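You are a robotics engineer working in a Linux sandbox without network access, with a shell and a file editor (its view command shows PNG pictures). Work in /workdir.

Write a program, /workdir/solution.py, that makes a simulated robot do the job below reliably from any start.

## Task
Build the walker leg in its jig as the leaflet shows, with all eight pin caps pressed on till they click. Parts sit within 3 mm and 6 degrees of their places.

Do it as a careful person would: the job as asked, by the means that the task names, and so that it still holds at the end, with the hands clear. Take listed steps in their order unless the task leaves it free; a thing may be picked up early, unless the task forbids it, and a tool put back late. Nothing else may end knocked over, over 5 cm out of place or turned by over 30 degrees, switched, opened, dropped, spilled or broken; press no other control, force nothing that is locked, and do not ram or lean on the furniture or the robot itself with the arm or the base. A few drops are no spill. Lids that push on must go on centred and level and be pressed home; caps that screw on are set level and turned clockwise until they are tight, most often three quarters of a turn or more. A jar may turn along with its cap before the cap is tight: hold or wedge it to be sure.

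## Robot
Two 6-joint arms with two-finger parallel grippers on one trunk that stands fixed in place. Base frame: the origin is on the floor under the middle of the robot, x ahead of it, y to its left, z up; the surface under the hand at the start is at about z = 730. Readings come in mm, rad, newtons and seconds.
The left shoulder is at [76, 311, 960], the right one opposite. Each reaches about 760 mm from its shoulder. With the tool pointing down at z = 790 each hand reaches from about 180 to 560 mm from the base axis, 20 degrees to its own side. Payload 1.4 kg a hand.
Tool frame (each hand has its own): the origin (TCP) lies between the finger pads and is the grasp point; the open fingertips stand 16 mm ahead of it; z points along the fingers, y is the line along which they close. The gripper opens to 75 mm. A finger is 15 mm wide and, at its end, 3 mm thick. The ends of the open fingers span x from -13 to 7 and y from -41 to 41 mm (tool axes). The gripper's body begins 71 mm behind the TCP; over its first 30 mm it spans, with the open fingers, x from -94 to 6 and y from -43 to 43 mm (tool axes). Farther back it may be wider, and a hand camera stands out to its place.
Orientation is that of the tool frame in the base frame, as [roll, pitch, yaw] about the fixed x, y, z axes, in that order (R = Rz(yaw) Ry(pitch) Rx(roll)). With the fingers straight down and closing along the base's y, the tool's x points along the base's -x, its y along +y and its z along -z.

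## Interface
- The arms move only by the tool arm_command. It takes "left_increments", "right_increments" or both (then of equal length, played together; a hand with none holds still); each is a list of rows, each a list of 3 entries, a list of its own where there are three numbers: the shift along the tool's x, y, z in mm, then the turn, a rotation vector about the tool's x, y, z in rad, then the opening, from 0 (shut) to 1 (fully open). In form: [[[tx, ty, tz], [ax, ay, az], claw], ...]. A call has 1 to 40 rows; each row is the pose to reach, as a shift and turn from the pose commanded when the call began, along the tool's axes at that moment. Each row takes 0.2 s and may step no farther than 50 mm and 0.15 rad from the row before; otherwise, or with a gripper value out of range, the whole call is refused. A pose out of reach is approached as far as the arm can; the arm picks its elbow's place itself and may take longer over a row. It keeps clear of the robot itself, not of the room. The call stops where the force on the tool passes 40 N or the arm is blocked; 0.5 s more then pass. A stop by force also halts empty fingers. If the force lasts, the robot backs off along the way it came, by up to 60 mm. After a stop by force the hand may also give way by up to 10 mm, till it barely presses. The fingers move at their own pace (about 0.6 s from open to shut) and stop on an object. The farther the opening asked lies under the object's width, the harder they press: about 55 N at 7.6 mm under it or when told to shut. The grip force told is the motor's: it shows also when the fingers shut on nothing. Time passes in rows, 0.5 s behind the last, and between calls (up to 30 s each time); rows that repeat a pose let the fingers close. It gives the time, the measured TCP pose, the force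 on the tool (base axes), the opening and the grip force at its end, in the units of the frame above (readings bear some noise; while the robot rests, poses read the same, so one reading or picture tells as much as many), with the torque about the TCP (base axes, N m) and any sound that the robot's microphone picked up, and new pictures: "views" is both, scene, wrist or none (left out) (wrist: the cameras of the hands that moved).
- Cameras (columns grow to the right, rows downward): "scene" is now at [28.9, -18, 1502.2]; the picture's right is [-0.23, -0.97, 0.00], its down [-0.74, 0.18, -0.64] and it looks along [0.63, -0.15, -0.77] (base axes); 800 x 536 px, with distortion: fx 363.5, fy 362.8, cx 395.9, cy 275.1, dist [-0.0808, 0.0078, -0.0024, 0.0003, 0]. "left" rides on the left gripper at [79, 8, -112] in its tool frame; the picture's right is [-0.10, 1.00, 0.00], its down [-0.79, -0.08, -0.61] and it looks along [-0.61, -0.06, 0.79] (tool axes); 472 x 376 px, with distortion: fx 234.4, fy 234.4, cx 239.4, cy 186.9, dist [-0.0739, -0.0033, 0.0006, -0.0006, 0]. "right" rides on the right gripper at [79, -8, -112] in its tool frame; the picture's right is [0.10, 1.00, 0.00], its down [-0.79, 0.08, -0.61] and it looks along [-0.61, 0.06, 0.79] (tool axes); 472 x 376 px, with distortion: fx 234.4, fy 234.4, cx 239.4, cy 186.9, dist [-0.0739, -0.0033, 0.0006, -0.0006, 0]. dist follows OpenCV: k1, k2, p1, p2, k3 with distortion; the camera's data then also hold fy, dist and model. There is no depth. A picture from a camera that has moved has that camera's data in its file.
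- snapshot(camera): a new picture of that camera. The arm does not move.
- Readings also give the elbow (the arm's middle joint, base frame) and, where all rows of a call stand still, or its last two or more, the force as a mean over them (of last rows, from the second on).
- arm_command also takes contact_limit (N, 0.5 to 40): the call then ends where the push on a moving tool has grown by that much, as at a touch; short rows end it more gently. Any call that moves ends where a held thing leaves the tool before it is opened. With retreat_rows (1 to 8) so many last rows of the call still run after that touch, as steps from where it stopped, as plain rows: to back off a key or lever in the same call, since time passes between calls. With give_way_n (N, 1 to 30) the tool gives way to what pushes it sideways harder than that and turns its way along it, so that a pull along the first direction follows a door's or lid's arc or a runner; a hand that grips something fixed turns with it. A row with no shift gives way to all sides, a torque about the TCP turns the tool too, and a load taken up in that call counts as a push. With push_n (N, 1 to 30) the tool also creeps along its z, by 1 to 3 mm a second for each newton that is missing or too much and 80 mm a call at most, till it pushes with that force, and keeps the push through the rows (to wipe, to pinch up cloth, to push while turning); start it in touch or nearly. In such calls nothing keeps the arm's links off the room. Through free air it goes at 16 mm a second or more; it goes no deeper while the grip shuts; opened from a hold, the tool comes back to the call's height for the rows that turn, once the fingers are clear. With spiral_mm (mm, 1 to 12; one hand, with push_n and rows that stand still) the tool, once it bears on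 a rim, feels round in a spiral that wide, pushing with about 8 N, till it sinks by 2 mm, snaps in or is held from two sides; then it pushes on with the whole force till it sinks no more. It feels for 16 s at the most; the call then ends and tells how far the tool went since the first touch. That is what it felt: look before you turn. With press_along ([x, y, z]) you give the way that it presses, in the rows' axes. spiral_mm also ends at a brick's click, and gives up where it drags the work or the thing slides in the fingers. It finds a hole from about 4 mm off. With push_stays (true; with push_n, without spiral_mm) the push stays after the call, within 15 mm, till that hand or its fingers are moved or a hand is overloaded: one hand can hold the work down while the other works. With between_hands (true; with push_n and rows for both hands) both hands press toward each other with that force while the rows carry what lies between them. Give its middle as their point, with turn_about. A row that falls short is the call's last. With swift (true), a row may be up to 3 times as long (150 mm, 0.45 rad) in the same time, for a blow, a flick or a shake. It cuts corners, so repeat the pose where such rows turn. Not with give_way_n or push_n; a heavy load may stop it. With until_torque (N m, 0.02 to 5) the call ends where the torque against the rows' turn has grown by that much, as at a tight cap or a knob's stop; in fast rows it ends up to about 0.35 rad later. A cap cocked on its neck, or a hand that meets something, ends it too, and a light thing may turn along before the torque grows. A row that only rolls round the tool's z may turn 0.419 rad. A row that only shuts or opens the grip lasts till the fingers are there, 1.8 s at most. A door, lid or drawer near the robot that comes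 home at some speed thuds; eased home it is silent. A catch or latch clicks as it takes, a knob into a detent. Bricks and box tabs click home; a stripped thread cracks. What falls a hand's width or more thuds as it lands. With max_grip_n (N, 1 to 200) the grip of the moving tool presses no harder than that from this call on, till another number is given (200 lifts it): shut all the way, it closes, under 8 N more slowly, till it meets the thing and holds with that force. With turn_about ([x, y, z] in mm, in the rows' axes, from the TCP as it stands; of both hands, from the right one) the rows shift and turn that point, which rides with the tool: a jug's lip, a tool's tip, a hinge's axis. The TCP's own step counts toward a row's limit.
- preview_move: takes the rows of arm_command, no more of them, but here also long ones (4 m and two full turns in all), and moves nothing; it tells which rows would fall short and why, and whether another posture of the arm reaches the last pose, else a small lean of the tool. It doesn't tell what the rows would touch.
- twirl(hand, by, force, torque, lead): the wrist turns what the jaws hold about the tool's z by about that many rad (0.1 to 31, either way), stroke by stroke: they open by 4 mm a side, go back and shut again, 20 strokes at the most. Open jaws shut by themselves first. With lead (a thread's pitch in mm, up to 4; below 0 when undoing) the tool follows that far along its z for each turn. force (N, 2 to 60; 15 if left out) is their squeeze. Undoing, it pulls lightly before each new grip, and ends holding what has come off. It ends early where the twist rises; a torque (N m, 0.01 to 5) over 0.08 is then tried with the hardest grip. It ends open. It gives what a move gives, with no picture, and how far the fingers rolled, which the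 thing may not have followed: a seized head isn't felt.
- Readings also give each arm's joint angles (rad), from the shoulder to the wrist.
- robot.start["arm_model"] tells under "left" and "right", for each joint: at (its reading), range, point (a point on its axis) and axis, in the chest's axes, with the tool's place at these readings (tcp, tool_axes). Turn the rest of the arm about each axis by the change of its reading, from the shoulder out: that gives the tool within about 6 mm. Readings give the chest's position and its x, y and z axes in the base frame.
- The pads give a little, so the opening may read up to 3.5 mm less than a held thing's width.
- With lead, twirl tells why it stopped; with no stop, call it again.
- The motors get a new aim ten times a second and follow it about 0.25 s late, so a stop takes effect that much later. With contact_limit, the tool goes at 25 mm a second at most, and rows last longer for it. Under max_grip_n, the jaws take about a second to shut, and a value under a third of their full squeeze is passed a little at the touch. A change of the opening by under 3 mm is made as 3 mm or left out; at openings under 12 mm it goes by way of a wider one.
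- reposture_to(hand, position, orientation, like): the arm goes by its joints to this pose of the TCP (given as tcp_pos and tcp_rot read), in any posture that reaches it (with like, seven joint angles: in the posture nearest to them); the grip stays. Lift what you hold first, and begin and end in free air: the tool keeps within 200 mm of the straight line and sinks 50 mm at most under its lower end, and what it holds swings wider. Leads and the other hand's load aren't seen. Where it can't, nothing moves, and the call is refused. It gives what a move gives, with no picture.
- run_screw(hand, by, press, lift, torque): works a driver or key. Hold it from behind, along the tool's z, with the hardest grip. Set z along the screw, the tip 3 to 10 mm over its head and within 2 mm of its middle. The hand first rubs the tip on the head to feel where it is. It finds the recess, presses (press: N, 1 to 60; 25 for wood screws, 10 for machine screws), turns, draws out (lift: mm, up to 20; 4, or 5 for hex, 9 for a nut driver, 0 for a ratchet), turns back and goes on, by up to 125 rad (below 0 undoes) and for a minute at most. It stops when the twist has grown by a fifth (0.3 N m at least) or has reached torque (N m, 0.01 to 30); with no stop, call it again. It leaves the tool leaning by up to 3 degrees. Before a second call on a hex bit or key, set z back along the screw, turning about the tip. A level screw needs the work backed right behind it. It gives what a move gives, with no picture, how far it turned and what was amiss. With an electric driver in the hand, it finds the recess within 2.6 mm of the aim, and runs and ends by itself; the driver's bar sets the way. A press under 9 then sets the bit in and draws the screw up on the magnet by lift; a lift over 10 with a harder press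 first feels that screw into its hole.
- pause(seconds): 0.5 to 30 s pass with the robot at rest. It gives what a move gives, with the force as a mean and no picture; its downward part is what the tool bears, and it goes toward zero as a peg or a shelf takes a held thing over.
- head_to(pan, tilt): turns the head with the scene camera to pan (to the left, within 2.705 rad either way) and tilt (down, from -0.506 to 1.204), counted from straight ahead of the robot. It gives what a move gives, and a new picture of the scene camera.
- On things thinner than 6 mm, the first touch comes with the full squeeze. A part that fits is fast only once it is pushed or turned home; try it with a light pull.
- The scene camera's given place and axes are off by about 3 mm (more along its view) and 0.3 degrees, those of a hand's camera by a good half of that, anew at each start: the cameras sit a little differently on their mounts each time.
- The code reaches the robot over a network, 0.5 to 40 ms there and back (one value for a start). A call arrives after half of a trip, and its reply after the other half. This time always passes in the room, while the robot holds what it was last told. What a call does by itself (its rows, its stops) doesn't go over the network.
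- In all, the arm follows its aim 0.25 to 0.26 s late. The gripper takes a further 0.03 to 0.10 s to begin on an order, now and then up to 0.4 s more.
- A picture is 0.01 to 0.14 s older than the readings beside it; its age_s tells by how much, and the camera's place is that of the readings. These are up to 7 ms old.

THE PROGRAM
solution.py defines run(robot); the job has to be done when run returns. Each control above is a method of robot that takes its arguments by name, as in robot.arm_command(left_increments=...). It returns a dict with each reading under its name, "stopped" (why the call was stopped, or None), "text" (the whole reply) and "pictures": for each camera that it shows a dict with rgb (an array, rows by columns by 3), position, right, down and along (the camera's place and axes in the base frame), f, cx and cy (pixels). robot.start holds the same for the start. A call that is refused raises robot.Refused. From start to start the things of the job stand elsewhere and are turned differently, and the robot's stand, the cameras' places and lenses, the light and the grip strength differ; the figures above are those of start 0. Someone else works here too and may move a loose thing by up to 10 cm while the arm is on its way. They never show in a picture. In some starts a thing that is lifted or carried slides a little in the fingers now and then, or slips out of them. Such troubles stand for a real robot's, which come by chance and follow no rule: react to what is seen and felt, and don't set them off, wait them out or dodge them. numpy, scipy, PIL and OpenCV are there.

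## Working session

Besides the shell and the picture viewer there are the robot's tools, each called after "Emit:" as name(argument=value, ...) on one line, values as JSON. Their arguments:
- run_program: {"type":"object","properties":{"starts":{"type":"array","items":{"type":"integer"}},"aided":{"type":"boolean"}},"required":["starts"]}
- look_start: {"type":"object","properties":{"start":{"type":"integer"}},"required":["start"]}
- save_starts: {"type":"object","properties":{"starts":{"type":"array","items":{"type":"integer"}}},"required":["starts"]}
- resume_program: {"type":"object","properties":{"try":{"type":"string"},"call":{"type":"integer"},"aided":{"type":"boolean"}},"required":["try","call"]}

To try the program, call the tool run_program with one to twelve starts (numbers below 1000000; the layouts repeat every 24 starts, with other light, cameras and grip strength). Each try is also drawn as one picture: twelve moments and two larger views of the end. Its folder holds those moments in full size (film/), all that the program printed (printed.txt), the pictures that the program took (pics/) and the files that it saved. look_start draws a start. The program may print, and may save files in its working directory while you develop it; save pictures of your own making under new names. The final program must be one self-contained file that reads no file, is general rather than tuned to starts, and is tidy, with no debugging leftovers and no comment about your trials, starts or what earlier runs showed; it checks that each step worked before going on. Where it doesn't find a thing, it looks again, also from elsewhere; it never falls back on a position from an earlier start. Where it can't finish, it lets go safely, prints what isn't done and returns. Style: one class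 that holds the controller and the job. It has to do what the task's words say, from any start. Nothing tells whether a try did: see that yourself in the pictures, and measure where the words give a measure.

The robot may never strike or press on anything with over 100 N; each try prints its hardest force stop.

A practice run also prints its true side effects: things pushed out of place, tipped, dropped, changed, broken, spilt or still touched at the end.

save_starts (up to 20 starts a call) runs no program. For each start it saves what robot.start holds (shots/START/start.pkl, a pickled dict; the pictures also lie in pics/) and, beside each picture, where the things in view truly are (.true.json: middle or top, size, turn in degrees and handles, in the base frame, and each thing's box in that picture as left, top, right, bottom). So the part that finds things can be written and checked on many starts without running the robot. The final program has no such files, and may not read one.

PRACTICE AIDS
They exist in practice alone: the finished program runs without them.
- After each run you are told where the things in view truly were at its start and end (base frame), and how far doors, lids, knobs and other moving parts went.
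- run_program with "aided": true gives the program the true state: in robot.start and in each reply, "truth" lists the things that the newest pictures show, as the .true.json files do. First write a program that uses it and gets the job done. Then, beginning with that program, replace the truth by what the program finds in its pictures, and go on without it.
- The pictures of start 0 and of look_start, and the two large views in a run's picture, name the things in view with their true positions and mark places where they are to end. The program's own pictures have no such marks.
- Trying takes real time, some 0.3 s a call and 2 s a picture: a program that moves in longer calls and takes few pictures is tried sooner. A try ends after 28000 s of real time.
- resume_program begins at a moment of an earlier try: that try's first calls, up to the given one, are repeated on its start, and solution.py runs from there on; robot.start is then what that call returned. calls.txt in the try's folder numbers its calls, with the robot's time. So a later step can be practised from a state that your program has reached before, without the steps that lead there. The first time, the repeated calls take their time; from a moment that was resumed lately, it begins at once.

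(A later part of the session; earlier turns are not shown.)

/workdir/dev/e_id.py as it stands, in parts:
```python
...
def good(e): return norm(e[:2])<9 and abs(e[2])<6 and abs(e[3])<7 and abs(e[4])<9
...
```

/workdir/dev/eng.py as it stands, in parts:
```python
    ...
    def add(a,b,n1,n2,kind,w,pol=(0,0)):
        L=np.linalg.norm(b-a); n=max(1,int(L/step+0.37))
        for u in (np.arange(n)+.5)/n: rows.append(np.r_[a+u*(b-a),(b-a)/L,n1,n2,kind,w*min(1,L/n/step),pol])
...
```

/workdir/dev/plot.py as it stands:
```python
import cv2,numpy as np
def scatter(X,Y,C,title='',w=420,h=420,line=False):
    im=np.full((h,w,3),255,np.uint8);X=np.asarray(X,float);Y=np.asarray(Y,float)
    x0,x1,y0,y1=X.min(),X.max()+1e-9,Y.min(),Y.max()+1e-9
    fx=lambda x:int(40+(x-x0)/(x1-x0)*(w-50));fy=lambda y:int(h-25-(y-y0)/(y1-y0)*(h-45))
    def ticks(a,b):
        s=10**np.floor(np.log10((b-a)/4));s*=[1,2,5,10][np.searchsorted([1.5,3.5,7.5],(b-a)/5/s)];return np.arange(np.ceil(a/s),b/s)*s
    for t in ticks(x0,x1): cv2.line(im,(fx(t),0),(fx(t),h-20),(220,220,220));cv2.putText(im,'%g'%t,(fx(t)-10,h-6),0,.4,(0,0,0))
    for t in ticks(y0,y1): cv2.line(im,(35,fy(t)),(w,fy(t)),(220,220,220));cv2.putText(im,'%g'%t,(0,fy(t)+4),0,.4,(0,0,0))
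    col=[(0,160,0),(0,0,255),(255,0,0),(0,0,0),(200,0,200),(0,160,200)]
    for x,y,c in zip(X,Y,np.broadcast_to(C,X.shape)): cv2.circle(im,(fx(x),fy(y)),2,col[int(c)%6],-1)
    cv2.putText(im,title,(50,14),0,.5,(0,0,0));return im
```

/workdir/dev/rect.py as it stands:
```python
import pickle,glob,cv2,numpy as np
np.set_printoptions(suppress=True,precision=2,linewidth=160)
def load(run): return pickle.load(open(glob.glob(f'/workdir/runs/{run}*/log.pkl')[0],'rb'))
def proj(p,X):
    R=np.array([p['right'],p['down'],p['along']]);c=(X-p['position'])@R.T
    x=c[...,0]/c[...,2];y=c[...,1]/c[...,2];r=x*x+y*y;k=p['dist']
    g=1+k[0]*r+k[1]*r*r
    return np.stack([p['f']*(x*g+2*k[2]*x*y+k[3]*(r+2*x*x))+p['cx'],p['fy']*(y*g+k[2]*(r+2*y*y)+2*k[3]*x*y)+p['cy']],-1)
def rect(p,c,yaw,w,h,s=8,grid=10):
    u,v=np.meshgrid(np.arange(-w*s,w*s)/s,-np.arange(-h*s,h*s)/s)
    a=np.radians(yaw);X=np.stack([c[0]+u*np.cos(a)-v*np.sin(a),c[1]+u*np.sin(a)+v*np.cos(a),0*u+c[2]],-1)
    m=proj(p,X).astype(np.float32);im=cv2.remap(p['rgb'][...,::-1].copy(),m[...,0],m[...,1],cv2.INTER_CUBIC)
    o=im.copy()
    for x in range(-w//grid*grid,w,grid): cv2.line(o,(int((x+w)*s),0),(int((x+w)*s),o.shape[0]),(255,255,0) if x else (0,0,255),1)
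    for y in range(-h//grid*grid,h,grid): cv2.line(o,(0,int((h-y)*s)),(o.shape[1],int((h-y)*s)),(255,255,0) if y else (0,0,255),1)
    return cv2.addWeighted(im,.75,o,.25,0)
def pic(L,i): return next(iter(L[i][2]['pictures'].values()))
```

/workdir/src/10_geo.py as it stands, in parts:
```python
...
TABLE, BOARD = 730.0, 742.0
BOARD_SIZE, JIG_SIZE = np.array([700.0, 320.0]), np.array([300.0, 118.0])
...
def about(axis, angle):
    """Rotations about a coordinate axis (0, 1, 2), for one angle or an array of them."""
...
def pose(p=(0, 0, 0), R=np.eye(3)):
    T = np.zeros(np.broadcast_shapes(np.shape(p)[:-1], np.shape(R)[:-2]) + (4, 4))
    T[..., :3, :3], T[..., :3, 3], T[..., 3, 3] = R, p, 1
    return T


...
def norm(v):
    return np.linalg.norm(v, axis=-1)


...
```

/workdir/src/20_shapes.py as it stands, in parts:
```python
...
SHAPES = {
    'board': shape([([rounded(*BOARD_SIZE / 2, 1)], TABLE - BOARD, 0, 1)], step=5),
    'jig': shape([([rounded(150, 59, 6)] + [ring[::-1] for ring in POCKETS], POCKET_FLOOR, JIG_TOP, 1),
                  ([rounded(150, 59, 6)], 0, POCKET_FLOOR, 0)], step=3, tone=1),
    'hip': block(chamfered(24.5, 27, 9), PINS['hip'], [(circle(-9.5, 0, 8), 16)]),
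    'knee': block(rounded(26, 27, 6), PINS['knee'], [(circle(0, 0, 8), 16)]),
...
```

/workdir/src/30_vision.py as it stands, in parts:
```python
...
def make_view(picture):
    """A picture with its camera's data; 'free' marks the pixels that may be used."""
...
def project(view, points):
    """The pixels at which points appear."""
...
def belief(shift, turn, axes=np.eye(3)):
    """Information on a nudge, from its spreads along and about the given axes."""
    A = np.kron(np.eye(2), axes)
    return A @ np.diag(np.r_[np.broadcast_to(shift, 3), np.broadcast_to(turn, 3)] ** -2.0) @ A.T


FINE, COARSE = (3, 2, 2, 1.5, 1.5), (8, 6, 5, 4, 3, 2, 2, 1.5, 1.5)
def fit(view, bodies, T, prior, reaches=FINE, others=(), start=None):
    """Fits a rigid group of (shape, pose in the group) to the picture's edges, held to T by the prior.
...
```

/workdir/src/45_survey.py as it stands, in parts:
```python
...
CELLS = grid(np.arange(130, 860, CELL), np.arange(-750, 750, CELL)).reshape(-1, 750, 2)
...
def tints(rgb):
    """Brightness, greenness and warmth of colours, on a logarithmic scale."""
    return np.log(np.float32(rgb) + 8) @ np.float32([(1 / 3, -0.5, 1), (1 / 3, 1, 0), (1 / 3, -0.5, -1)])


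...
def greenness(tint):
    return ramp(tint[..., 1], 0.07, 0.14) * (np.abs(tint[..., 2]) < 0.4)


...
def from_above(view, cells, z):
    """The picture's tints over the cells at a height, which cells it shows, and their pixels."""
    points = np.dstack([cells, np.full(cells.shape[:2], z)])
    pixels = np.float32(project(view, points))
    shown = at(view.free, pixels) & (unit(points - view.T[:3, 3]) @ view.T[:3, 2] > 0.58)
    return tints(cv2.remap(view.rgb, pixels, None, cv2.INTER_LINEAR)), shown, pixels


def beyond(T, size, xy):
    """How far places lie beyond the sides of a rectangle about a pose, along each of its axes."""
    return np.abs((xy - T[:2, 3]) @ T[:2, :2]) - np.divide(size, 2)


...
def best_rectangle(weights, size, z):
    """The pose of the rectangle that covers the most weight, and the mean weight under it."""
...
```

```bash
cd /workdir && ls runs/035_start75 runs/035_start75/pics | head -20; ls runs/035_start85 ; ls runs/035_start85/pics | wc -l; cat dev/vw.py; cat dev/lib.py | head -60
```

```text
runs/035_start75:
calls.txt
film
film.png
pics
printed.txt
solution.py

runs/035_start75/pics:
000_left.json
000_left.png
000_right.json
000_right.png
000_scene.json
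000_scene.png
004_scene.json
004_scene.png
005_scene.json
005_scene.png
006_scene.json
calls.txt
film
film.png
pics
printed.txt
solution.py
374
exec(open('/workdir/dev/lib.py').read())
def load_run(d):
    L,V=pickle.load(open(f'/workdir/runs/{d}/log.pkl','rb')); return L,V
def view_of(L,V,i):
    n,k,r=L[i]; c,p=list(r['pictures'].items())[0]; v=make_view(dict(p,rgb=cv2.imdecode(p['rgb'],1))); v.bodies=[]
    if i in V: v.T=V[i]['T']; v.free=np.unpackbits(V[i]['free'])[:v.free.size].reshape(v.free.shape)>0; v.bodies=[(SHAPES[k],T) for k,T in V[i]['bodies']]; v.names=[k for k,T in V[i]['bodies']]
    return v
if __name__=='__main__':
    a=sys.argv[1:]; opt={k:v for k,v in (x.split('=') for x in a if '=' in x)}; a=[x for x in a if '=' not in x]; ims=[]; sc=int(opt.get('sc',1)); cols=int(opt.get('cols',3))
    for x in a:
        if not x.isdigit(): L,V=load_run(x); continue
        i=int(x)
        while not L[i][2].get('pictures'): i-=1
        v=view_of(L,V,i); im=overlay(v,v.bodies if opt.get('o','1')=='1' else [],sc=sc)
        if 'crop' in opt: x0,y0,x1,y1=[int(t)*sc for t in opt['crop'].split(',')]; im=im[y0:y1,x0:x1].copy()
        cv2.putText(im,str(i),(4,16),0,.55,(0,255,255),2); ims.append(im)
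    h,w=max(i.shape[0] for i in ims),max(i.shape[1] for i in ims); ims=[np.pad(i,((0,h-i.shape[0]),(0,w-i.shape[1]),(0,0))) for i in ims]
    cols=min(cols,len(ims)); ims+=[ims[0]*0]*(-len(ims)%cols); cv2.imwrite('/tmp/m.png',np.vstack([np.hstack(ims[i:i+cols]) for i in range(0,len(ims),cols)]))
import sys,pickle,time,glob;sys.path.insert(0,'/workdir/dev')
from rect import load
from eng import sheet
from plot import scatter
exec(''.join(open(f).read() for f in sorted(glob.glob('/workdir/src/[0-9]*.py'))))
exec(open('/workdir/dev/harness.py').read())
def readT(r,h): return pose(r[h+'_tcp_pos'],Rotation.from_euler('xyz',r[h+'_tcp_rot']).as_matrix())
def state(d,i):
    b=LegBuilder.__new__(LegBuilder); b.__dict__.update(pickle.load(open(f'/workdir/runs/{d}/state{i}.pkl','rb'))); b.kinds=catalogue()
    for t in b.loose+[a.held for a in b.arms if a.held]: t.kind=b.kinds[t.kind.name]
    b.log=lambda *a:print(a[0]); return b
```

View /workdir/runs/035_start75/film.png

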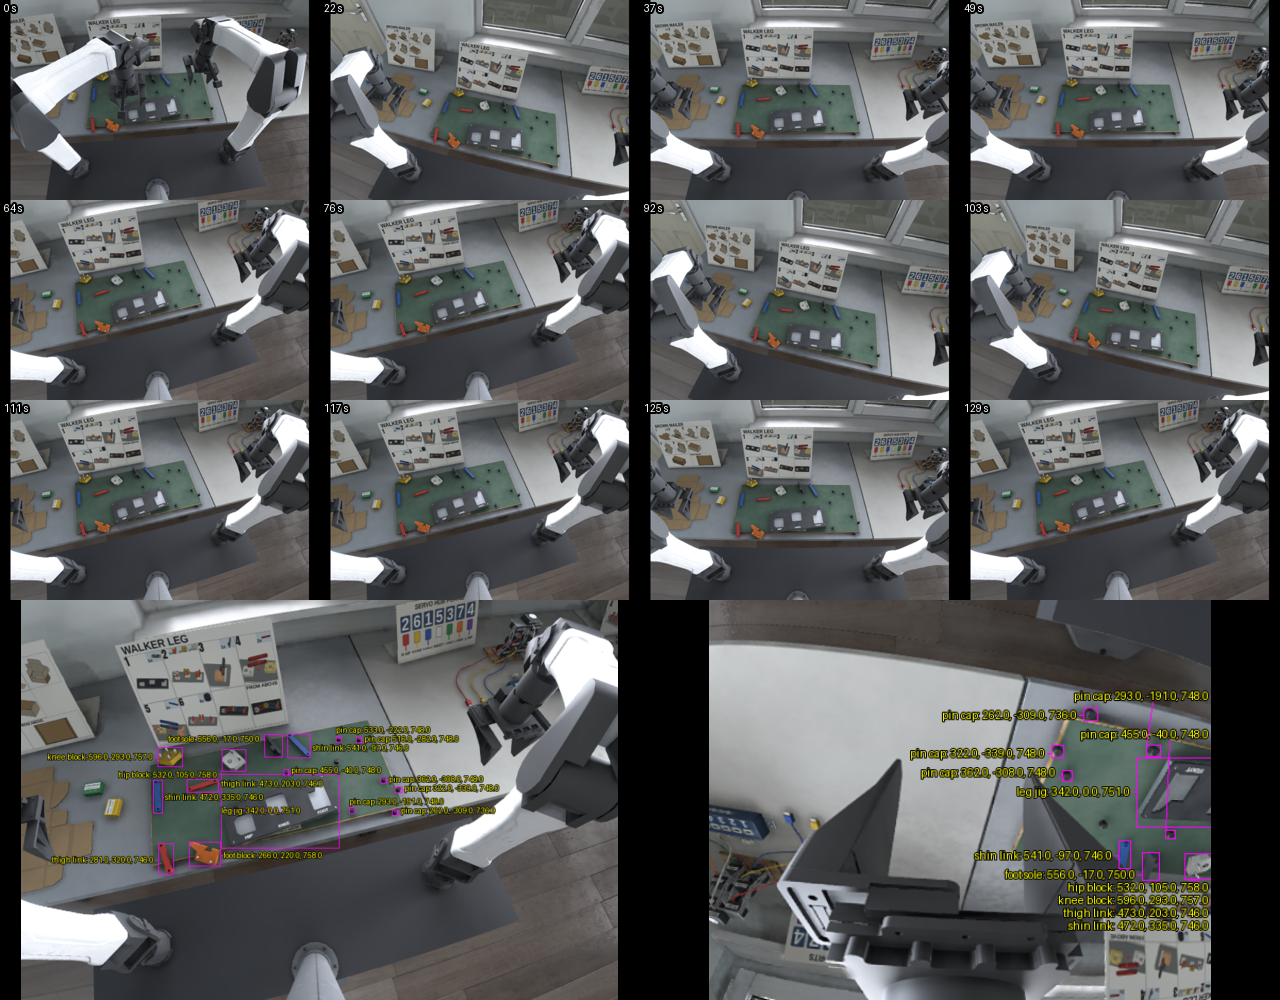

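```bash
cd /workdir && cat dev/rect.py | head -30; cat > /tmp/j1.py <<'EOF'
exec(open('/workdir/dev/lib.py').read())
import json
def loadpic(f):
    j=json.load(open(f+'.json')); 
    return j
print(loadpic('/workdir/runs/035_start75/pics/004_scene'))
EOF
python3 /tmp/j1.py; head -12 runs/035_start75/calls.txt | cut -c1-200
```

```text
import pickle,glob,cv2,numpy as np
np.set_printoptions(suppress=True,precision=2,linewidth=160)
def load(run): return pickle.load(open(glob.glob(f'/workdir/runs/{run}*/log.pkl')[0],'rb'))
def proj(p,X):
    R=np.array([p['right'],p['down'],p['along']]);c=(X-p['position'])@R.T
    x=c[...,0]/c[...,2];y=c[...,1]/c[...,2];r=x*x+y*y;k=p['dist']
    g=1+k[0]*r+k[1]*r*r
    return np.stack([p['f']*(x*g+2*k[2]*x*y+k[3]*(r+2*x*x))+p['cx'],p['fy']*(y*g+k[2]*(r+2*y*y)+2*k[3]*x*y)+p['cy']],-1)
def rect(p,c,yaw,w,h,s=8,grid=10):
    u,v=np.meshgrid(np.arange(-w*s,w*s)/s,-np.arange(-h*s,h*s)/s)
    a=np.radians(yaw);X=np.stack([c[0]+u*np.cos(a)-v*np.sin(a),c[1]+u*np.sin(a)+v*np.cos(a),0*u+c[2]],-1)
    m=proj(p,X).astype(np.float32);im=cv2.remap(p['rgb'][...,::-1].copy(),m[...,0],m[...,1],cv2.INTER_CUBIC)
    o=im.copy()
    for x in range(-w//grid*grid,w,grid): cv2.line(o,(int((x+w)*s),0),(int((x+w)*s),o.shape[0]),(255,255,0) if x else (0,0,255),1)
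    for y in range(-h//grid*grid,h,grid): cv2.line(o,(0,int((h-y)*s)),(o.shape[1],int((h-y)*s)),(255,255,0) if y else (0,0,255),1)
    return cv2.addWeighted(im,.75,o,.25,0)
def pic(L,i): return next(iter(L[i][2]['pictures'].values()))
{'position': [20.5, -0.1, 1489.4], 'right': [-0.0012, -1.0, 0.0], 'down': [-0.8677, 0.0011, -0.497], 'along': [0.497, -0.0006, -0.8677], 'f': 389.0, 'cx': 395.9, 'cy': 275.1, 'fy': 388.3, 'dist': [-0.0808, 0.0078, -0.0024, 0.0003, 0], 'model': 'radial', 'age_s': 0.017}
1 10.1 s arm_command
2 12.8 s arm_command
3 13.9 s head_to
4 15.8 s head_to
5 17.9 s head_to
6 19.7 s head_to
7 21.6 s head_to
8 23.6 s head_to
9 25.5 s head_to
10 27.4 s head_to
11 29.4 s head_to
12 31.4 s head_to
```

```bash
cd /workdir && cat >> dev/lib.py <<'EOF'
def picview(f):
    import json
    j=json.load(open(f+'.json')); j['rgb']=cv2.imread(f+'.png')[...,::-1]; return make_view(j)
EOF
cat > /tmp/j1.py <<'EOF'
exec(open('/workdir/dev/lib.py').read())
built=[(SHAPES['jig'],np.eye(4))]
ims=[]
for n in (4,5,6):
    view=picview(f'/workdir/runs/035_start75/pics/{n:03d}_scene')
    tint, shown, _ = from_above(view, CELLS, BOARD)
    board, share = best_rectangle((greenness(tint) - 0.3) * shown, BOARD_SIZE, BOARD)
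    print('board',board[:3,3],np.degrees(np.arctan2(board[1,0],board[0,0])),share)
    tint, shown, _ = from_above(view, CELLS, BOARD + 10)
    weights = np.where((beyond(board, BOARD_SIZE, CELLS).max(-1) < 0) & shown, 0.6 - greenness(tint), 0)
    T, share = best_rectangle(weights, JIG_SIZE, BOARD)
    print('jig',T[:3,3],np.degrees(np.arctan2(T[1,0],T[0,0])),share)
    prior = belief((5, 5, 0.3), (0.002, 0.002, 0.03))
    for yaw in (0,np.pi):
        f=fit(view, built, T @ pose(R=about(2, yaw)), prior, (3, 3) + FINE); print(f.T[:3,3],np.degrees(np.arctan2(f.T[1,0],f.T[0,0])),f.score,f.count)
    ims.append(np.uint8(greenness(tint)*255)[::-1,::-1])
    if n==4: ims.append(cv2.cvtColor(cv2.remap(view.rgb,_,None,cv2.INTER_LINEAR),cv2.COLOR_RGB2GRAY)[::-1,::-1])
cv2.imwrite('/tmp/m.png',np.vstack([np.hstack(ims[:2]),np.hstack(ims[2:])]))
EOF
python3 /tmp/j1.py
```

```text
board [130. 748. 742.] 59.99999999999999 0.04097653198242188
jig [262. 614. 742.] 70.71619724391353 0.1570775263727048
[265.75 614.83 742.01] 70.22050647216058 0.12066312952355576 449.7026947710278
[265.34 612.78 742.  ] -110.12480399566076 0.10827222713463565 463.26382012943606
board [130. 748. 742.] 59.99999999999999 0.02266717311314174
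jig [210.17 719.52 742.  ] 157.1352110243459 0.19630533854166668
[209.4  716.51 741.99] 156.20083226353395 0.05864107678038942 483.15342295691613
[211.24 717.32 741.99] -24.65198927339709 0.06459486818019916 482.56844332350033
board [130. 748. 742.] 59.99999999999999 0.04596168736049107
jig [274. 631. 742.] 69.28380275608647 0.11642689850370763
[275.43 628.96 741.99] 69.64960294694136 0.14482478894621156 358.7612975727893
[278.31 635.88 742.02] -110.53723081912148 0.16075604390057163 378.630000512578
```

View /tmp/m.png

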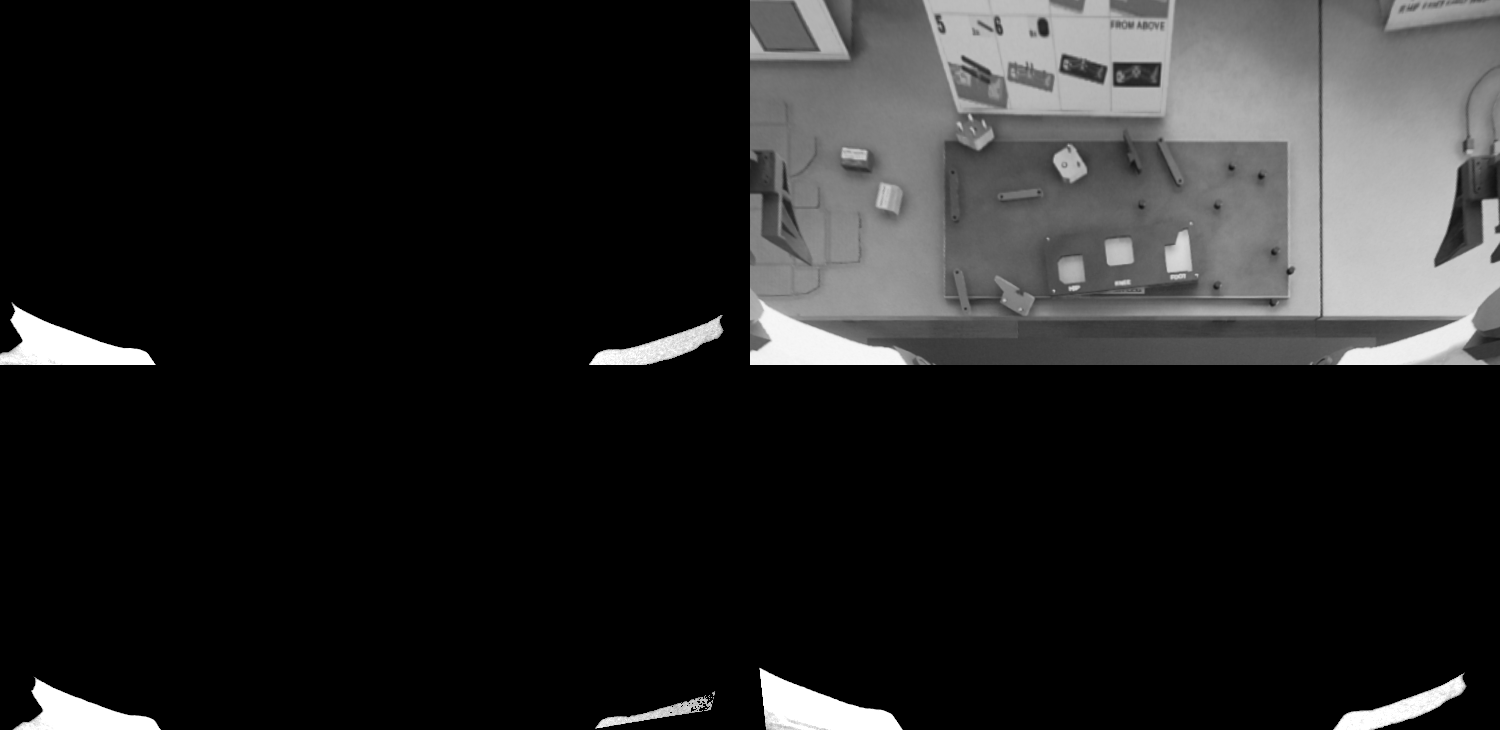

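```bash
cd /workdir && cat > /tmp/j2.py <<'EOF'
exec(open('/workdir/dev/lib.py').read())
view=picview('/workdir/runs/035_start75/pics/004_scene')
for p in [(480,-100,742),(400,200,742),(500,-500,730),(500,450,730),(342,50,760),(180,650,742)]:
    px=project(view,np.array([p],float)); u,v=px[0].round().astype(int); c=view.rgb[v-2:v+3,u-2:u+3].reshape(-1,3).mean(0); print(p,c,tints(c))
import inspect
print(greenness(tints(np.array([[70,95,75]]))))
EOF
python3 /tmp/j2.py; grep -n "def greenness" -A3 src/*.py dev/*.py
```

```text
(480, -100, 742) [127.76  87.    53.6 ] [4.53 0.04 0.79]
(400, 200, 742) [135.32  91.36  57.48] [4.58 0.03 0.78]
(500, -500, 730) [254.72 159.96 113.72] [ 5.17 -0.06  0.77]
(500, 450, 730) [180.04 102.76  73.76] [ 4.78 -0.11  0.83]
(342, 50, 760) [125.36  69.64  51.08] [ 4.44 -0.13  0.81]
(180, 650, 742) [254.52 252.68 181.24] [5.46 0.16 0.33]
[1.]
src/45_survey.py:33:def greenness(tint):
src/45_survey.py-34-    return ramp(tint[..., 1], 0.07, 0.14) * (np.abs(tint[..., 2]) < 0.4)
src/45_survey.py-35-
src/45_survey.py-36-
```

View /workdir/runs/035_start75/pics/004_scene.png

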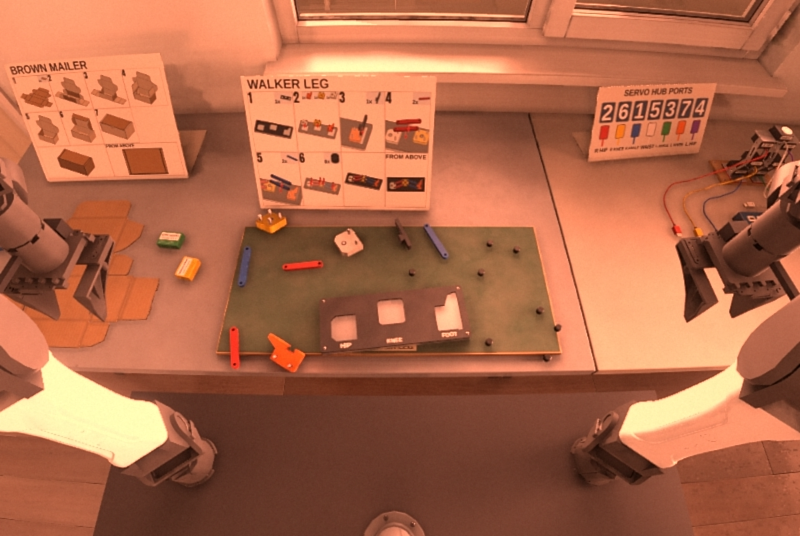

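```bash
cd /workdir && ls shots | wc -l; ls shots | tr '\n' ' '; ls shots/$(ls shots | head -1) shots/$(ls shots | head -1)/pics; cat > /tmp/j3.py <<'EOF'
exec(open('/workdir/dev/lib.py').read())
import os
rows=[];seen=set()
for d in sorted(glob.glob('/workdir/runs/*_start*')):
    s=d.split('start')[-1]
    if s in seen or not os.path.exists(d+'/pics/000_scene.png'): continue
    seen.add(s); r=[]
    for c in ('scene','left','right'):
        im=cv2.imread(f'{d}/pics/000_{c}.png')[...,::-1]; t=tints(im[::4,::4]).reshape(-1,3); r+=list(np.median(t,0))
    rows.append([int(s)]+r)
A=np.array(rows); print(len(A))
for i,c in enumerate(('scene','left','right')):
    t=A[:,1+3*i:4+3*i]; print(c,np.percentile(t,[0,5,25,50,75,95,100],axis=0).T)
print(A[np.argsort(-np.abs(A[:,3]))[:6]])
EOF
python3 /tmp/j3.py; python3 - <<'EOF'
import cv2,numpy as np
d='/workdir/runs/035_start75/pics/'
ims=[cv2.resize(cv2.imread(d+f),(472,376)) for f in ('000_scene.png','000_left.png','000_right.png','062_scene.png' )if cv2.imread(d+f) is not None]
cv2.imwrite('/tmp/m.png',np.hstack(ims))
EOF
```

```text
32
0 1 10 11 12 13 14 15 16 17 18 19 2 20 21 22 23 24 25 26 27 28 29 3 30 31 4 5 6 7 8 9 shots/0:
pics
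start.pkl

shots/0/pics:
000_left.json
000_left.png
000_left.true.json
000_right.json
000_right.png
000_right.true.json
000_scene.json
000_scene.png
000_scene.true.json
101
scene [[ 4.3   4.39  4.55  4.6   4.68  4.78  5.  ]
 [-0.12  0.    0.01  0.02  0.03  0.04  0.05]
 [-0.17 -0.08 -0.01  0.03  0.08  0.12  0.84]]
left [[ 4.35  4.43  4.56  4.62  4.71  4.85  5.  ]
 [-0.01  0.    0.01  0.02  0.03  0.04  0.07]
 [-0.19 -0.12 -0.02  0.03  0.06  0.12  0.19]]
right [[ 4.31  4.41  4.54  4.61  4.68  4.79  5.01]
 [-0.01  0.    0.01  0.02  0.03  0.04  0.07]
 [-0.21 -0.12 -0.03  0.02  0.09  0.14  0.3 ]]
[[ 75.     4.54  -0.12   0.84   4.63   0.01  -0.07   4.79   0.01  -0.11]
 [ 83.     4.66   0.01  -0.17   4.75   0.01  -0.02   4.56   0.01  -0.08]
 [967.     4.58   0.02   0.14   4.73   0.02   0.08   4.44   0.03   0.11]
 [ 46.     4.69   0.01   0.13   4.56   0.01   0.02   4.43   0.02   0.  ]
 [ 60.     4.72   0.03   0.13   4.59   0.01   0.15   4.63   0.02   0.1 ]
 [ 68.     4.6    0.04   0.12   4.57   0.03   0.19   4.5    0.05   0.02]]
```

View /tmp/m.png

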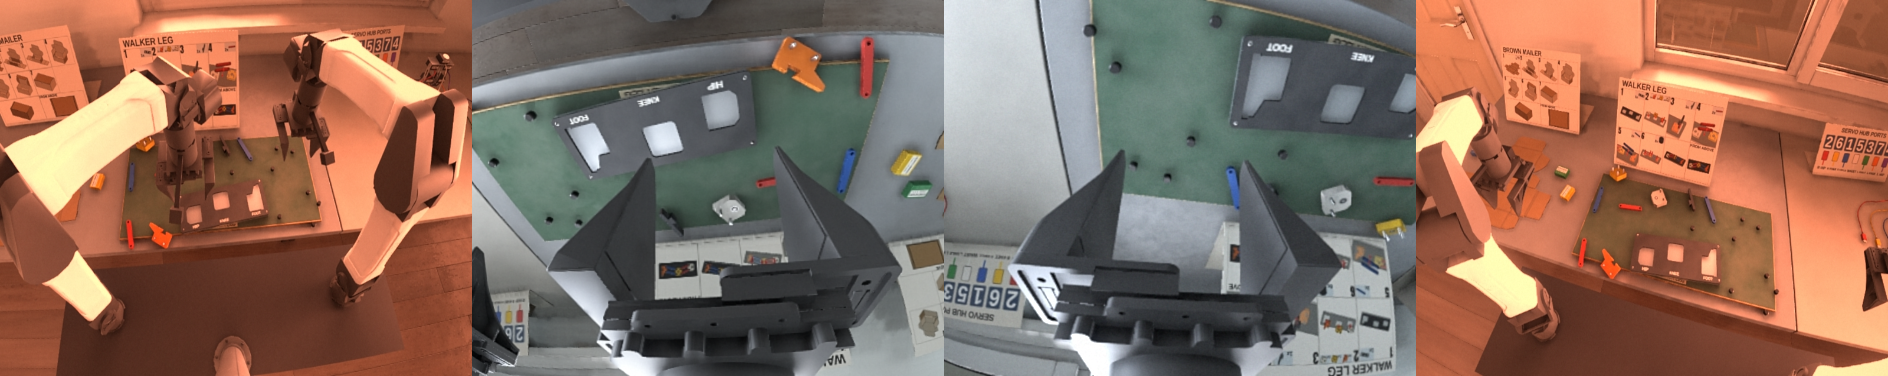

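Emit:
save_starts(starts=[5000,5001,5002,5003,5004,5005,5006,5007,5008,5009,5010,5011,5012,5013,5014,5015,5016,5017,5018,5019])

```text
shots/5000: start.pkl, pics/000_scene.true.json, pics/000_right.true.json, pics/000_left.true.json
shots/5001: start.pkl, pics/000_scene.true.json, pics/000_right.true.json, pics/000_left.true.json
shots/5002: start.pkl, pics/000_scene.true.json, pics/000_right.true.json, pics/000_left.true.json
shots/5003: start.pkl, pics/000_scene.true.json, pics/000_right.true.json, pics/000_left.true.json
shots/5004: start.pkl, pics/000_scene.true.json, pics/000_right.true.json, pics/000_left.true.json
shots/5005: start.pkl, pics/000_scene.true.json, pics/000_right.true.json, pics/000_left.true.json
shots/5006: start.pkl, pics/000_scene.true.json, pics/000_right.true.json, pics/000_left.true.json
shots/5007: start.pkl, pics/000_scene.true.json, pics/000_right.true.json, pics/000_left.true.json
shots/5008: start.pkl, pics/000_scene.true.json, pics/000_right.true.json, pics/000_left.true.json
shots/5009: start.pkl, pics/000_scene.true.json, pics/000_right.true.json, pics/000_left.true.json
shots/5010: start.pkl, pics/000_scene.true.json, pics/000_right.true.json, pics/000_left.true.json
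shots/5011: start.pkl, pics/000_scene.true.json, pics/000_right.true.json, pics/000_left.true.json
shots/5012: start.pkl, pics/000_scene.true.json, pics/000_right.true.json, pics/000_left.true.json
shots/5013: start.pkl, pics/000_scene.true.json, pics/000_right.true.json, pics/000_left.true.json
shots/5014: start.pkl, pics/000_scene.true.json, pics/000_right.true.json, pics/000_left.true.json
shots/5015: start.pkl, pics/000_scene.true.json, pics/000_right.true.json, pics/000_left.true.json
shots/5016: start.pkl, pics/000_scene.true.json, pics/000_right.true.json, pics/000_left.true.json
shots/5017: start.pkl, pics/000_scene.true.json, pics/000_right.true.json, pics/000_left.true.json
shots/5018: start.pkl, pics/000_scene.true.json, pics/000_right.true.json, pics/000_left.true.json
shots/5019: start.pkl, pics/000_scene.true.json, pics/000_right.true.json, pics/000_left.true.json
```

```bash
du -sh /workdir/shots /workdir/runs; df -h /workdir | tail -1
```

```text
174M	/workdir/shots
11G	/workdir/runs
/dev/vda        252G   12G   70G  15% /
```

Emit:
save_starts(starts=[5020,5021,5022,5023,5024,5025,5026,5027,5028,5029,5030,5031,5032,5033,5034,5035,5036,5037,5038,5039])

```text
shots/5020: start.pkl, pics/000_scene.true.json, pics/000_right.true.json, pics/000_left.true.json
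shots/5021: start.pkl, pics/000_scene.true.json, pics/000_right.true.json, pics/000_left.true.json
shots/5022: start.pkl, pics/000_scene.true.json, pics/000_right.true.json, pics/000_left.true.json
shots/5023: start.pkl, pics/000_scene.true.json, pics/000_right.true.json, pics/000_left.true.json
shots/5024: start.pkl, pics/000_scene.true.json, pics/000_right.true.json, pics/000_left.true.json
shots/5025: start.pkl, pics/000_scene.true.json, pics/000_right.true.json, pics/000_left.true.json
shots/5026: start.pkl, pics/000_scene.true.json, pics/000_right.true.json, pics/000_left.true.json
shots/5027: start.pkl, pics/000_scene.true.json, pics/000_right.true.json, pics/000_left.true.json
shots/5028: start.pkl, pics/000_scene.true.json, pics/000_right.true.json, pics/000_left.true.json
shots/5029: start.pkl, pics/000_scene.true.json, pics/000_right.true.json, pics/000_left.true.json
shots/5030: start.pkl, pics/000_scene.true.json, pics/000_right.true.json, pics/000_left.true.json
shots/5031: start.pkl, pics/000_scene.true.json, pics/000_right.true.json, pics/000_left.true.json
shots/5032: start.pkl, pics/000_scene.true.json, pics/000_right.true.json, pics/000_left.true.json
shots/5033: start.pkl, pics/000_scene.true.json, pics/000_right.true.json, pics/000_left.true.json
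shots/5034: start.pkl, pics/000_scene.true.json, pics/000_right.true.json, pics/000_left.true.json
shots/5035: start.pkl, pics/000_scene.true.json, pics/000_right.true.json, pics/000_left.true.json
shots/5036: start.pkl, pics/000_scene.true.json, pics/000_right.true.json, pics/000_left.true.json
shots/5037: start.pkl, pics/000_scene.true.json, pics/000_right.true.json, pics/000_left.true.json
shots/5038: start.pkl, pics/000_scene.true.json, pics/000_right.true.json, pics/000_left.true.json
shots/5039: start.pkl, pics/000_scene.true.json, pics/000_right.true.json, pics/000_left.true.json
```

Emit:
save_starts(starts=[5040,5041,5042,5043,5044,5045,5046,5047,5048,5049,5050,5051,5052,5053,5054,5055,5056,5057,5058,5059])

```text
shots/5040: start.pkl, pics/000_scene.true.json, pics/000_right.true.json, pics/000_left.true.json
shots/5041: start.pkl, pics/000_scene.true.json, pics/000_right.true.json, pics/000_left.true.json
shots/5042: start.pkl, pics/000_scene.true.json, pics/000_right.true.json, pics/000_left.true.json
shots/5043: start.pkl, pics/000_scene.true.json, pics/000_right.true.json, pics/000_left.true.json
shots/5044: start.pkl, pics/000_scene.true.json, pics/000_right.true.json, pics/000_left.true.json
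shots/5045: start.pkl, pics/000_scene.true.json, pics/000_right.true.json, pics/000_left.true.json
shots/5046: start.pkl, pics/000_scene.true.json, pics/000_right.true.json, pics/000_left.true.json
shots/5047: start.pkl, pics/000_scene.true.json, pics/000_right.true.json, pics/000_left.true.json
shots/5048: start.pkl, pics/000_scene.true.json, pics/000_right.true.json, pics/000_left.true.json
shots/5049: start.pkl, pics/000_scene.true.json, pics/000_right.true.json, pics/000_left.true.json
shots/5050: start.pkl, pics/000_scene.true.json, pics/000_right.true.json, pics/000_left.true.json
shots/5051: start.pkl, pics/000_scene.true.json, pics/000_right.true.json, pics/000_left.true.json
shots/5052: start.pkl, pics/000_scene.true.json, pics/000_right.true.json, pics/000_left.true.json
shots/5053: start.pkl, pics/000_scene.true.json, pics/000_right.true.json, pics/000_left.true.json
shots/5054: start.pkl, pics/000_scene.true.json, pics/000_right.true.json, pics/000_left.true.json
shots/5055: start.pkl, pics/000_scene.true.json, pics/000_right.true.json, pics/000_left.true.json
shots/5056: start.pkl, pics/000_scene.true.json, pics/000_right.true.json, pics/000_left.true.json
shots/5057: start.pkl, pics/000_scene.true.json, pics/000_right.true.json, pics/000_left.true.json
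shots/5058: start.pkl, pics/000_scene.true.json, pics/000_right.true.json, pics/000_left.true.json
shots/5059: start.pkl, pics/000_scene.true.json, pics/000_right.true.json, pics/000_left.true.json
```

Emit:
save_starts(starts=[5060,5061,5062,5063,5064,5065,5066,5067,5068,5069,5070,5071,5072,5073,5074,5075,5076,5077,5078,5079])

```text
shots/5060: start.pkl, pics/000_scene.true.json, pics/000_right.true.json, pics/000_left.true.json
shots/5061: start.pkl, pics/000_scene.true.json, pics/000_right.true.json, pics/000_left.true.json
shots/5062: start.pkl, pics/000_scene.true.json, pics/000_right.true.json, pics/000_left.true.json
shots/5063: start.pkl, pics/000_scene.true.json, pics/000_right.true.json, pics/000_left.true.json
shots/5064: start.pkl, pics/000_scene.true.json, pics/000_right.true.json, pics/000_left.true.json
shots/5065: start.pkl, pics/000_scene.true.json, pics/000_right.true.json, pics/000_left.true.json
shots/5066: start.pkl, pics/000_scene.true.json, pics/000_right.true.json, pics/000_left.true.json
shots/5067: start.pkl, pics/000_scene.true.json, pics/000_right.true.json, pics/000_left.true.json
shots/5068: start.pkl, pics/000_scene.true.json, pics/000_right.true.json, pics/000_left.true.json
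shots/5069: start.pkl, pics/000_scene.true.json, pics/000_right.true.json, pics/000_left.true.json
shots/5070: start.pkl, pics/000_scene.true.json, pics/000_right.true.json, pics/000_left.true.json
shots/5071: start.pkl, pics/000_scene.true.json, pics/000_right.true.json, pics/000_left.true.json
shots/5072: start.pkl, pics/000_scene.true.json, pics/000_right.true.json, pics/000_left.true.json
shots/5073: start.pkl, pics/000_scene.true.json, pics/000_right.true.json, pics/000_left.true.json
shots/5074: start.pkl, pics/000_scene.true.json, pics/000_right.true.json, pics/000_left.true.json
shots/5075: start.pkl, pics/000_scene.true.json, pics/000_right.true.json, pics/000_left.true.json
shots/5076: start.pkl, pics/000_scene.true.json, pics/000_right.true.json, pics/000_left.true.json
shots/5077: start.pkl, pics/000_scene.true.json, pics/000_right.true.json, pics/000_left.true.json
shots/5078: start.pkl, pics/000_scene.true.json, pics/000_right.true.json, pics/000_left.true.json
shots/5079: start.pkl, pics/000_scene.true.json, pics/000_right.true.json, pics/000_left.true.json
```

Emit:
save_starts(starts=[5080,5081,5082,5083,5084,5085,5086,5087,5088,5089,5090,5091,5092,5093,5094,5095,5096,5097,5098,5099])

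```text
shots/5080: start.pkl, pics/000_scene.true.json, pics/000_right.true.json, pics/000_left.true.json
shots/5081: start.pkl, pics/000_scene.true.json, pics/000_right.true.json, pics/000_left.true.json
shots/5082: start.pkl, pics/000_scene.true.json, pics/000_right.true.json, pics/000_left.true.json
shots/5083: start.pkl, pics/000_scene.true.json, pics/000_right.true.json, pics/000_left.true.json
shots/5084: start.pkl, pics/000_scene.true.json, pics/000_right.true.json, pics/000_left.true.json
shots/5085: start.pkl, pics/000_scene.true.json, pics/000_right.true.json, pics/000_left.true.json
shots/5086: start.pkl, pics/000_scene.true.json, pics/000_right.true.json, pics/000_left.true.json
shots/5087: start.pkl, pics/000_scene.true.json, pics/000_right.true.json, pics/000_left.true.json
shots/5088: start.pkl, pics/000_scene.true.json, pics/000_right.true.json, pics/000_left.true.json
shots/5089: start.pkl, pics/000_scene.true.json, pics/000_right.true.json, pics/000_left.true.json
shots/5090: start.pkl, pics/000_scene.true.json, pics/000_right.true.json, pics/000_left.true.json
shots/5091: start.pkl, pics/000_scene.true.json, pics/000_right.true.json, pics/000_left.true.json
shots/5092: start.pkl, pics/000_scene.true.json, pics/000_right.true.json, pics/000_left.true.json
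shots/5093: start.pkl, pics/000_scene.true.json, pics/000_right.true.json, pics/000_left.true.json
shots/5094: start.pkl, pics/000_scene.true.json, pics/000_right.true.json, pics/000_left.true.json
shots/5095: start.pkl, pics/000_scene.true.json, pics/000_right.true.json, pics/000_left.true.json
shots/5096: start.pkl, pics/000_scene.true.json, pics/000_right.true.json, pics/000_left.true.json
shots/5097: start.pkl, pics/000_scene.true.json, pics/000_right.true.json, pics/000_left.true.json
shots/5098: start.pkl, pics/000_scene.true.json, pics/000_right.true.json, pics/000_left.true.json
shots/5099: start.pkl, pics/000_scene.true.json, pics/000_right.true.json, pics/000_left.true.json
```

```bash
cd /workdir && cat > dev/cams.py <<'EOF'
exec(open('/workdir/dev/lib.py').read())
import os
rows=[];seen=set();files=[]
for d in sorted(glob.glob('/workdir/runs/*_start*'))+sorted(glob.glob('/workdir/shots/*')):
    s=d.split('start')[-1].split('/')[-1]
    if s in seen or not os.path.exists(d+'/pics/000_scene.png'): continue
    seen.add(s)
    for k,c in enumerate(('scene','left','right')):
        im=cv2.imread(f'{d}/pics/000_{c}.png')[...,::-1]; t=tints(im[::3,::3]).reshape(-1,3)
        g=np.float32(im).mean(2); lap=cv2.Laplacian(g,-1); gr=np.hypot(cv2.Sobel(g,-1,1,0),cv2.Sobel(g,-1,0,1))/8
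        hp=g-cv2.GaussianBlur(g,(0,0),2); 
        g2=cv2.GaussianBlur(g,(0,0),2); gr2=np.hypot(cv2.Sobel(g2,-1,1,0),cv2.Sobel(g2,-1,0,1))/8
        ch=np.float32(im)@np.float32([-.5,1,-.5]); chn=np.median(np.abs(ch-cv2.GaussianBlur(ch,(0,0),3)))
        rows.append([int(s),k,*np.median(t,0),np.percentile(t[:,0],95)-np.percentile(t[:,0],5),np.median(np.abs(hp)),chn,np.percentile(gr,99)/np.percentile(gr2,99),np.percentile(norm(t[:,1:]-np.median(t[:,1:],0)),99),(im.max(2)>252).mean()]); files.append(f'{d}/pics/000_{c}')
A=np.array(rows); print(len(A)); pickle.dump((A,files),open('/tmp/cams.pkl','wb'))
names='bright green warm range noise cnoise sharp sat clip'.split()
for j,n in enumerate(names):
    v=A[:,2+j]; o=np.argsort(v); print(n,np.percentile(v,[0,1,5,50,95,99,100]),'low',[(int(A[i,0]),int(A[i,1])) for i in o[:3]],'high',[(int(A[i,0]),int(A[i,1])) for i in o[-4:]])
EOF
python3 dev/cams.py
```

```text
603
bright [4.3  4.35 4.43 4.62 4.82 4.92 5.02] low [(32, 0), (67, 2), (5048, 0)] high [(23, 1), (38, 0), (981, 1), (38, 2)]
green [-0.12 -0.01  0.    0.02  0.04  0.06  0.07] low [(75, 0), (5065, 0), (78, 1)] high [(5011, 0), (51, 1), (5061, 0), (43, 2)]
warm [-0.25 -0.15 -0.1   0.02  0.13  0.19  0.84] low [(5046, 0), (43, 2), (5061, 0)] high [(5065, 0), (95, 2), (72, 2), (75, 0)]
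range [1.25 1.32 1.46 1.67 1.86 1.95 2.07] low [(5004, 1), (980, 1), (75, 1)] high [(27, 0), (27, 2), (5031, 0), (2, 1)]
noise [0.83 0.94 1.01 1.47 2.25 2.43 2.92] low [(5048, 0), (5054, 0), (32, 0)] high [(5070, 1), (2, 0), (2, 2), (2, 1)]
cnoise [0.38 0.39 0.41 0.61 0.98 1.07 1.29] low [(5048, 0), (48, 0), (5071, 0)] high [(1, 2), (70, 1), (2, 2), (2, 1)]
sharp [1.7  1.76 1.89 2.3  2.73 2.92 3.05] low [(17, 1), (35, 1), (5084, 1)] high [(5062, 2), (2, 1), (5081, 0), (5096, 0)]
sat [0.31 0.35 0.42 0.61 1.1  1.44 3.53] low [(5064, 2), (0, 2), (24, 2)] high [(80, 1), (2, 1), (2, 2), (2, 0)]
clip [0.   0.   0.   0.01 0.08 0.12 0.26] low [(5099, 2), (5093, 2), (5090, 2)] high [(75, 0), (43, 2), (38, 0), (38, 2)]
```

```bash
cd /workdir && cat > /tmp/j4.py <<'EOF'
import pickle,cv2,numpy as np
A,files=pickle.load(open('/tmp/cams.pkl','rb'))
want=[(5065,0),(5046,0),(5061,0),(72,2),(95,2),(43,2),(2,1),(38,2),(67,2),(17,1),(5064,2),(80,1)]
ims=[]
for s,k in want:
    i=np.flatnonzero((A[:,0]==s)&(A[:,1]==k))[0]; im=cv2.resize(cv2.imread(files[i]+'.png'),(354,282)); cv2.putText(im,f'{s} {k} {A[i,3]:.2f} {A[i,4]:.2f}',(4,16),0,.55,(0,255,255),2); ims.append(im)
cv2.imwrite('/tmp/m.png',np.vstack([np.hstack(ims[i:i+4]) for i in (0,4,8)]))
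EOF
python3 /tmp/j4.py
```

```text
(no output)
```

View /tmp/m.png

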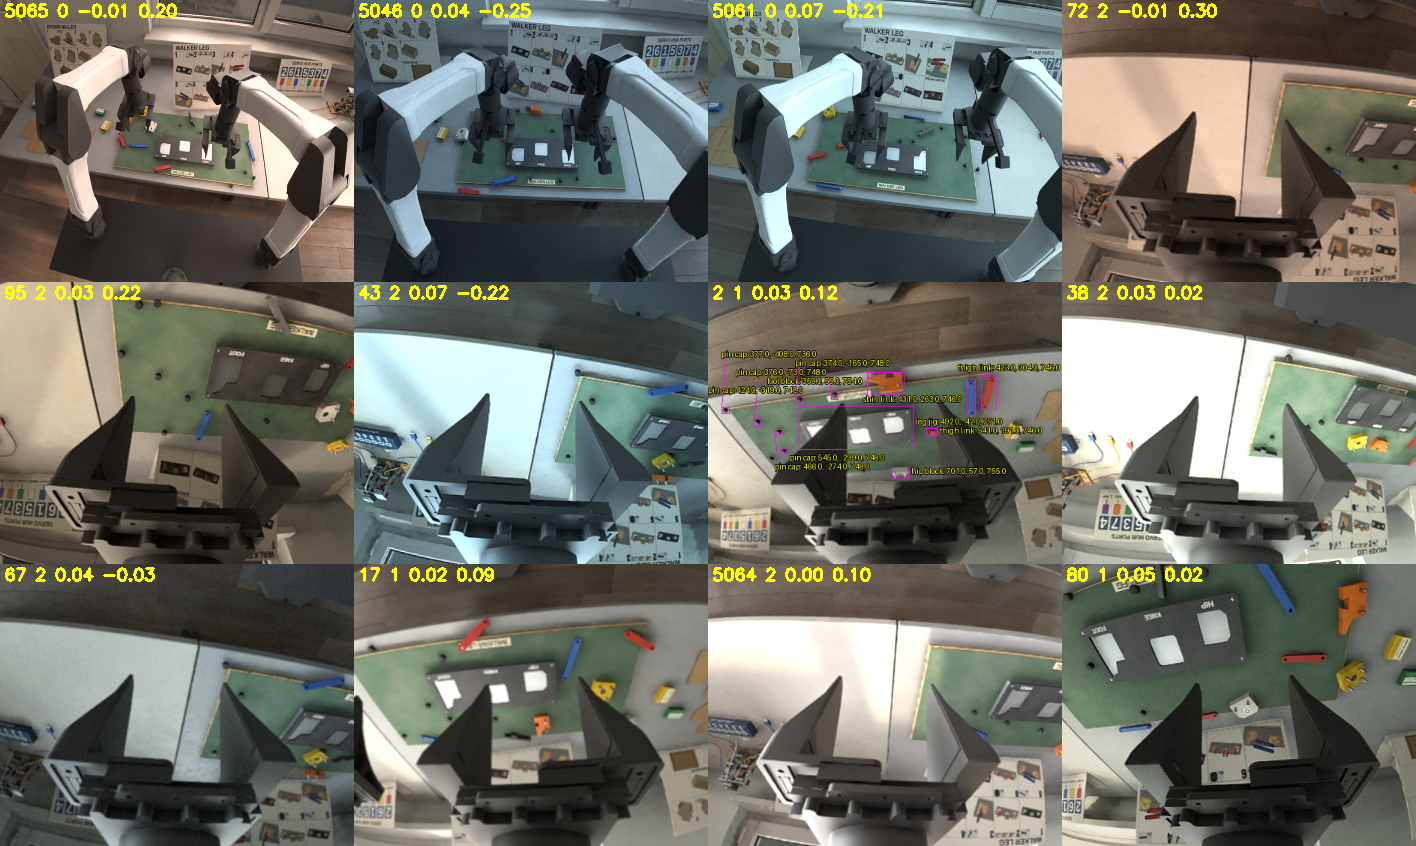

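```bash
cd /workdir && cat > /tmp/j5.py <<'EOF'
exec(open('/workdir/dev/lib.py').read())
import os
def mode(t,start,w=(0.12,0.06,0.04)):
    m=start
    for s in w:
        for _ in range(3):
            k=np.exp(-0.5*(((t[:,1:]-m)/[s*0.5,s])**2).sum(1)); m=k@t[:,1:]/(k.sum()+1e-9)
    return m,k.sum()
out=[];seen=set()
for d in sorted(glob.glob('/workdir/runs/03[045]_start*'))+sorted(glob.glob('/workdir/runs/02[89]_start*')):
    for c in ('left','right','scene'):
        fs=sorted(glob.glob(f'{d}/pics/*_{c}.png')); rows=[]
        for f in fs[::max(1,len(fs)//12)]:
            im=cv2.imread(f)[...,::-1]; ok=im.max(2)<250; t=tints(im)
            allm=np.median(t[::3,::3][ok[::3,::3]],0)[1:]
            g=np.median(t[290:350,150:330].reshape(-1,3),0)[1:] if c!='scene' else allm
            T=t[::3,::3][ok[::3,::3]]
            b,n=mode(T,g+[0.17,-0.05],(0.06,0.04))
            rows.append([*allm,*g,*b,n])
        R=np.array(rows); good=R[:,6]>500
        if good.sum()>=(1 if c=='scene' else 3): out.append([c=='scene',*R[0,:4],*np.median(R[good,:6],0),*R[good,:6].std(0)])
O=np.array(out); pickle.dump(O,open('/tmp/wb.pkl','wb'))
np.set_printoptions(precision=3)
for sc in (0,1):
    o=O[O[:,0]==sc]; print('scene' if sc else 'hand',len(o))
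    print(' in-run std all,grip,board',np.median(o[:,11:17],0))
    B=o[:,9:11]
    for n,r in (('none',0),('start all',o[:,1:3]),('start grip',o[:,3:5]),('med all',o[:,5:7]),('med grip',o[:,7:9])): print(' ',n,'ref mean',np.mean(r+0*B,0),'board',(B-r).mean(0),(B-r).std(0),np.abs(B-r-(B-r).mean(0)).max(0))
EOF
python3 /tmp/j5.py
```

```text
hand 100
 in-run std all,grip,board [0.008 0.011 0.005 0.011 0.006 0.006]
  none ref mean [0. 0.] board [ 0.171 -0.042] [0.015 0.083] [0.044 0.26 ]
  start all ref mean [0.022 0.012] board [ 0.149 -0.055] [0.005 0.02 ] [0.014 0.057]
  start grip ref mean [0.015 0.012] board [ 0.157 -0.054] [0.005 0.02 ] [0.012 0.069]
  med all ref mean [ 0.026 -0.005] board [ 0.145 -0.037] [0.005 0.009] [0.013 0.029]
  med grip ref mean [0.016 0.007] board [ 0.155 -0.049] [0.006 0.012] [0.015 0.062]
scene 51
 in-run std all,grip,board [0.001 0.003 0.001 0.003 0.001 0.001]
  none ref mean [0. 0.] board [ 0.17  -0.023] [0.024 0.14 ] [0.143 0.82 ]
  start all ref mean [0.018 0.033] board [ 0.152 -0.056] [0.003 0.016] [0.01  0.047]
  start grip ref mean [0.018 0.033] board [ 0.152 -0.056] [0.003 0.016] [0.01  0.047]
  med all ref mean [0.02  0.035] board [ 0.15  -0.059] [0.003 0.014] [0.011 0.044]
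  med grip ref mean [0.02  0.035] board [ 0.15  -0.059] [0.003 0.014] [0.011 0.044]
```

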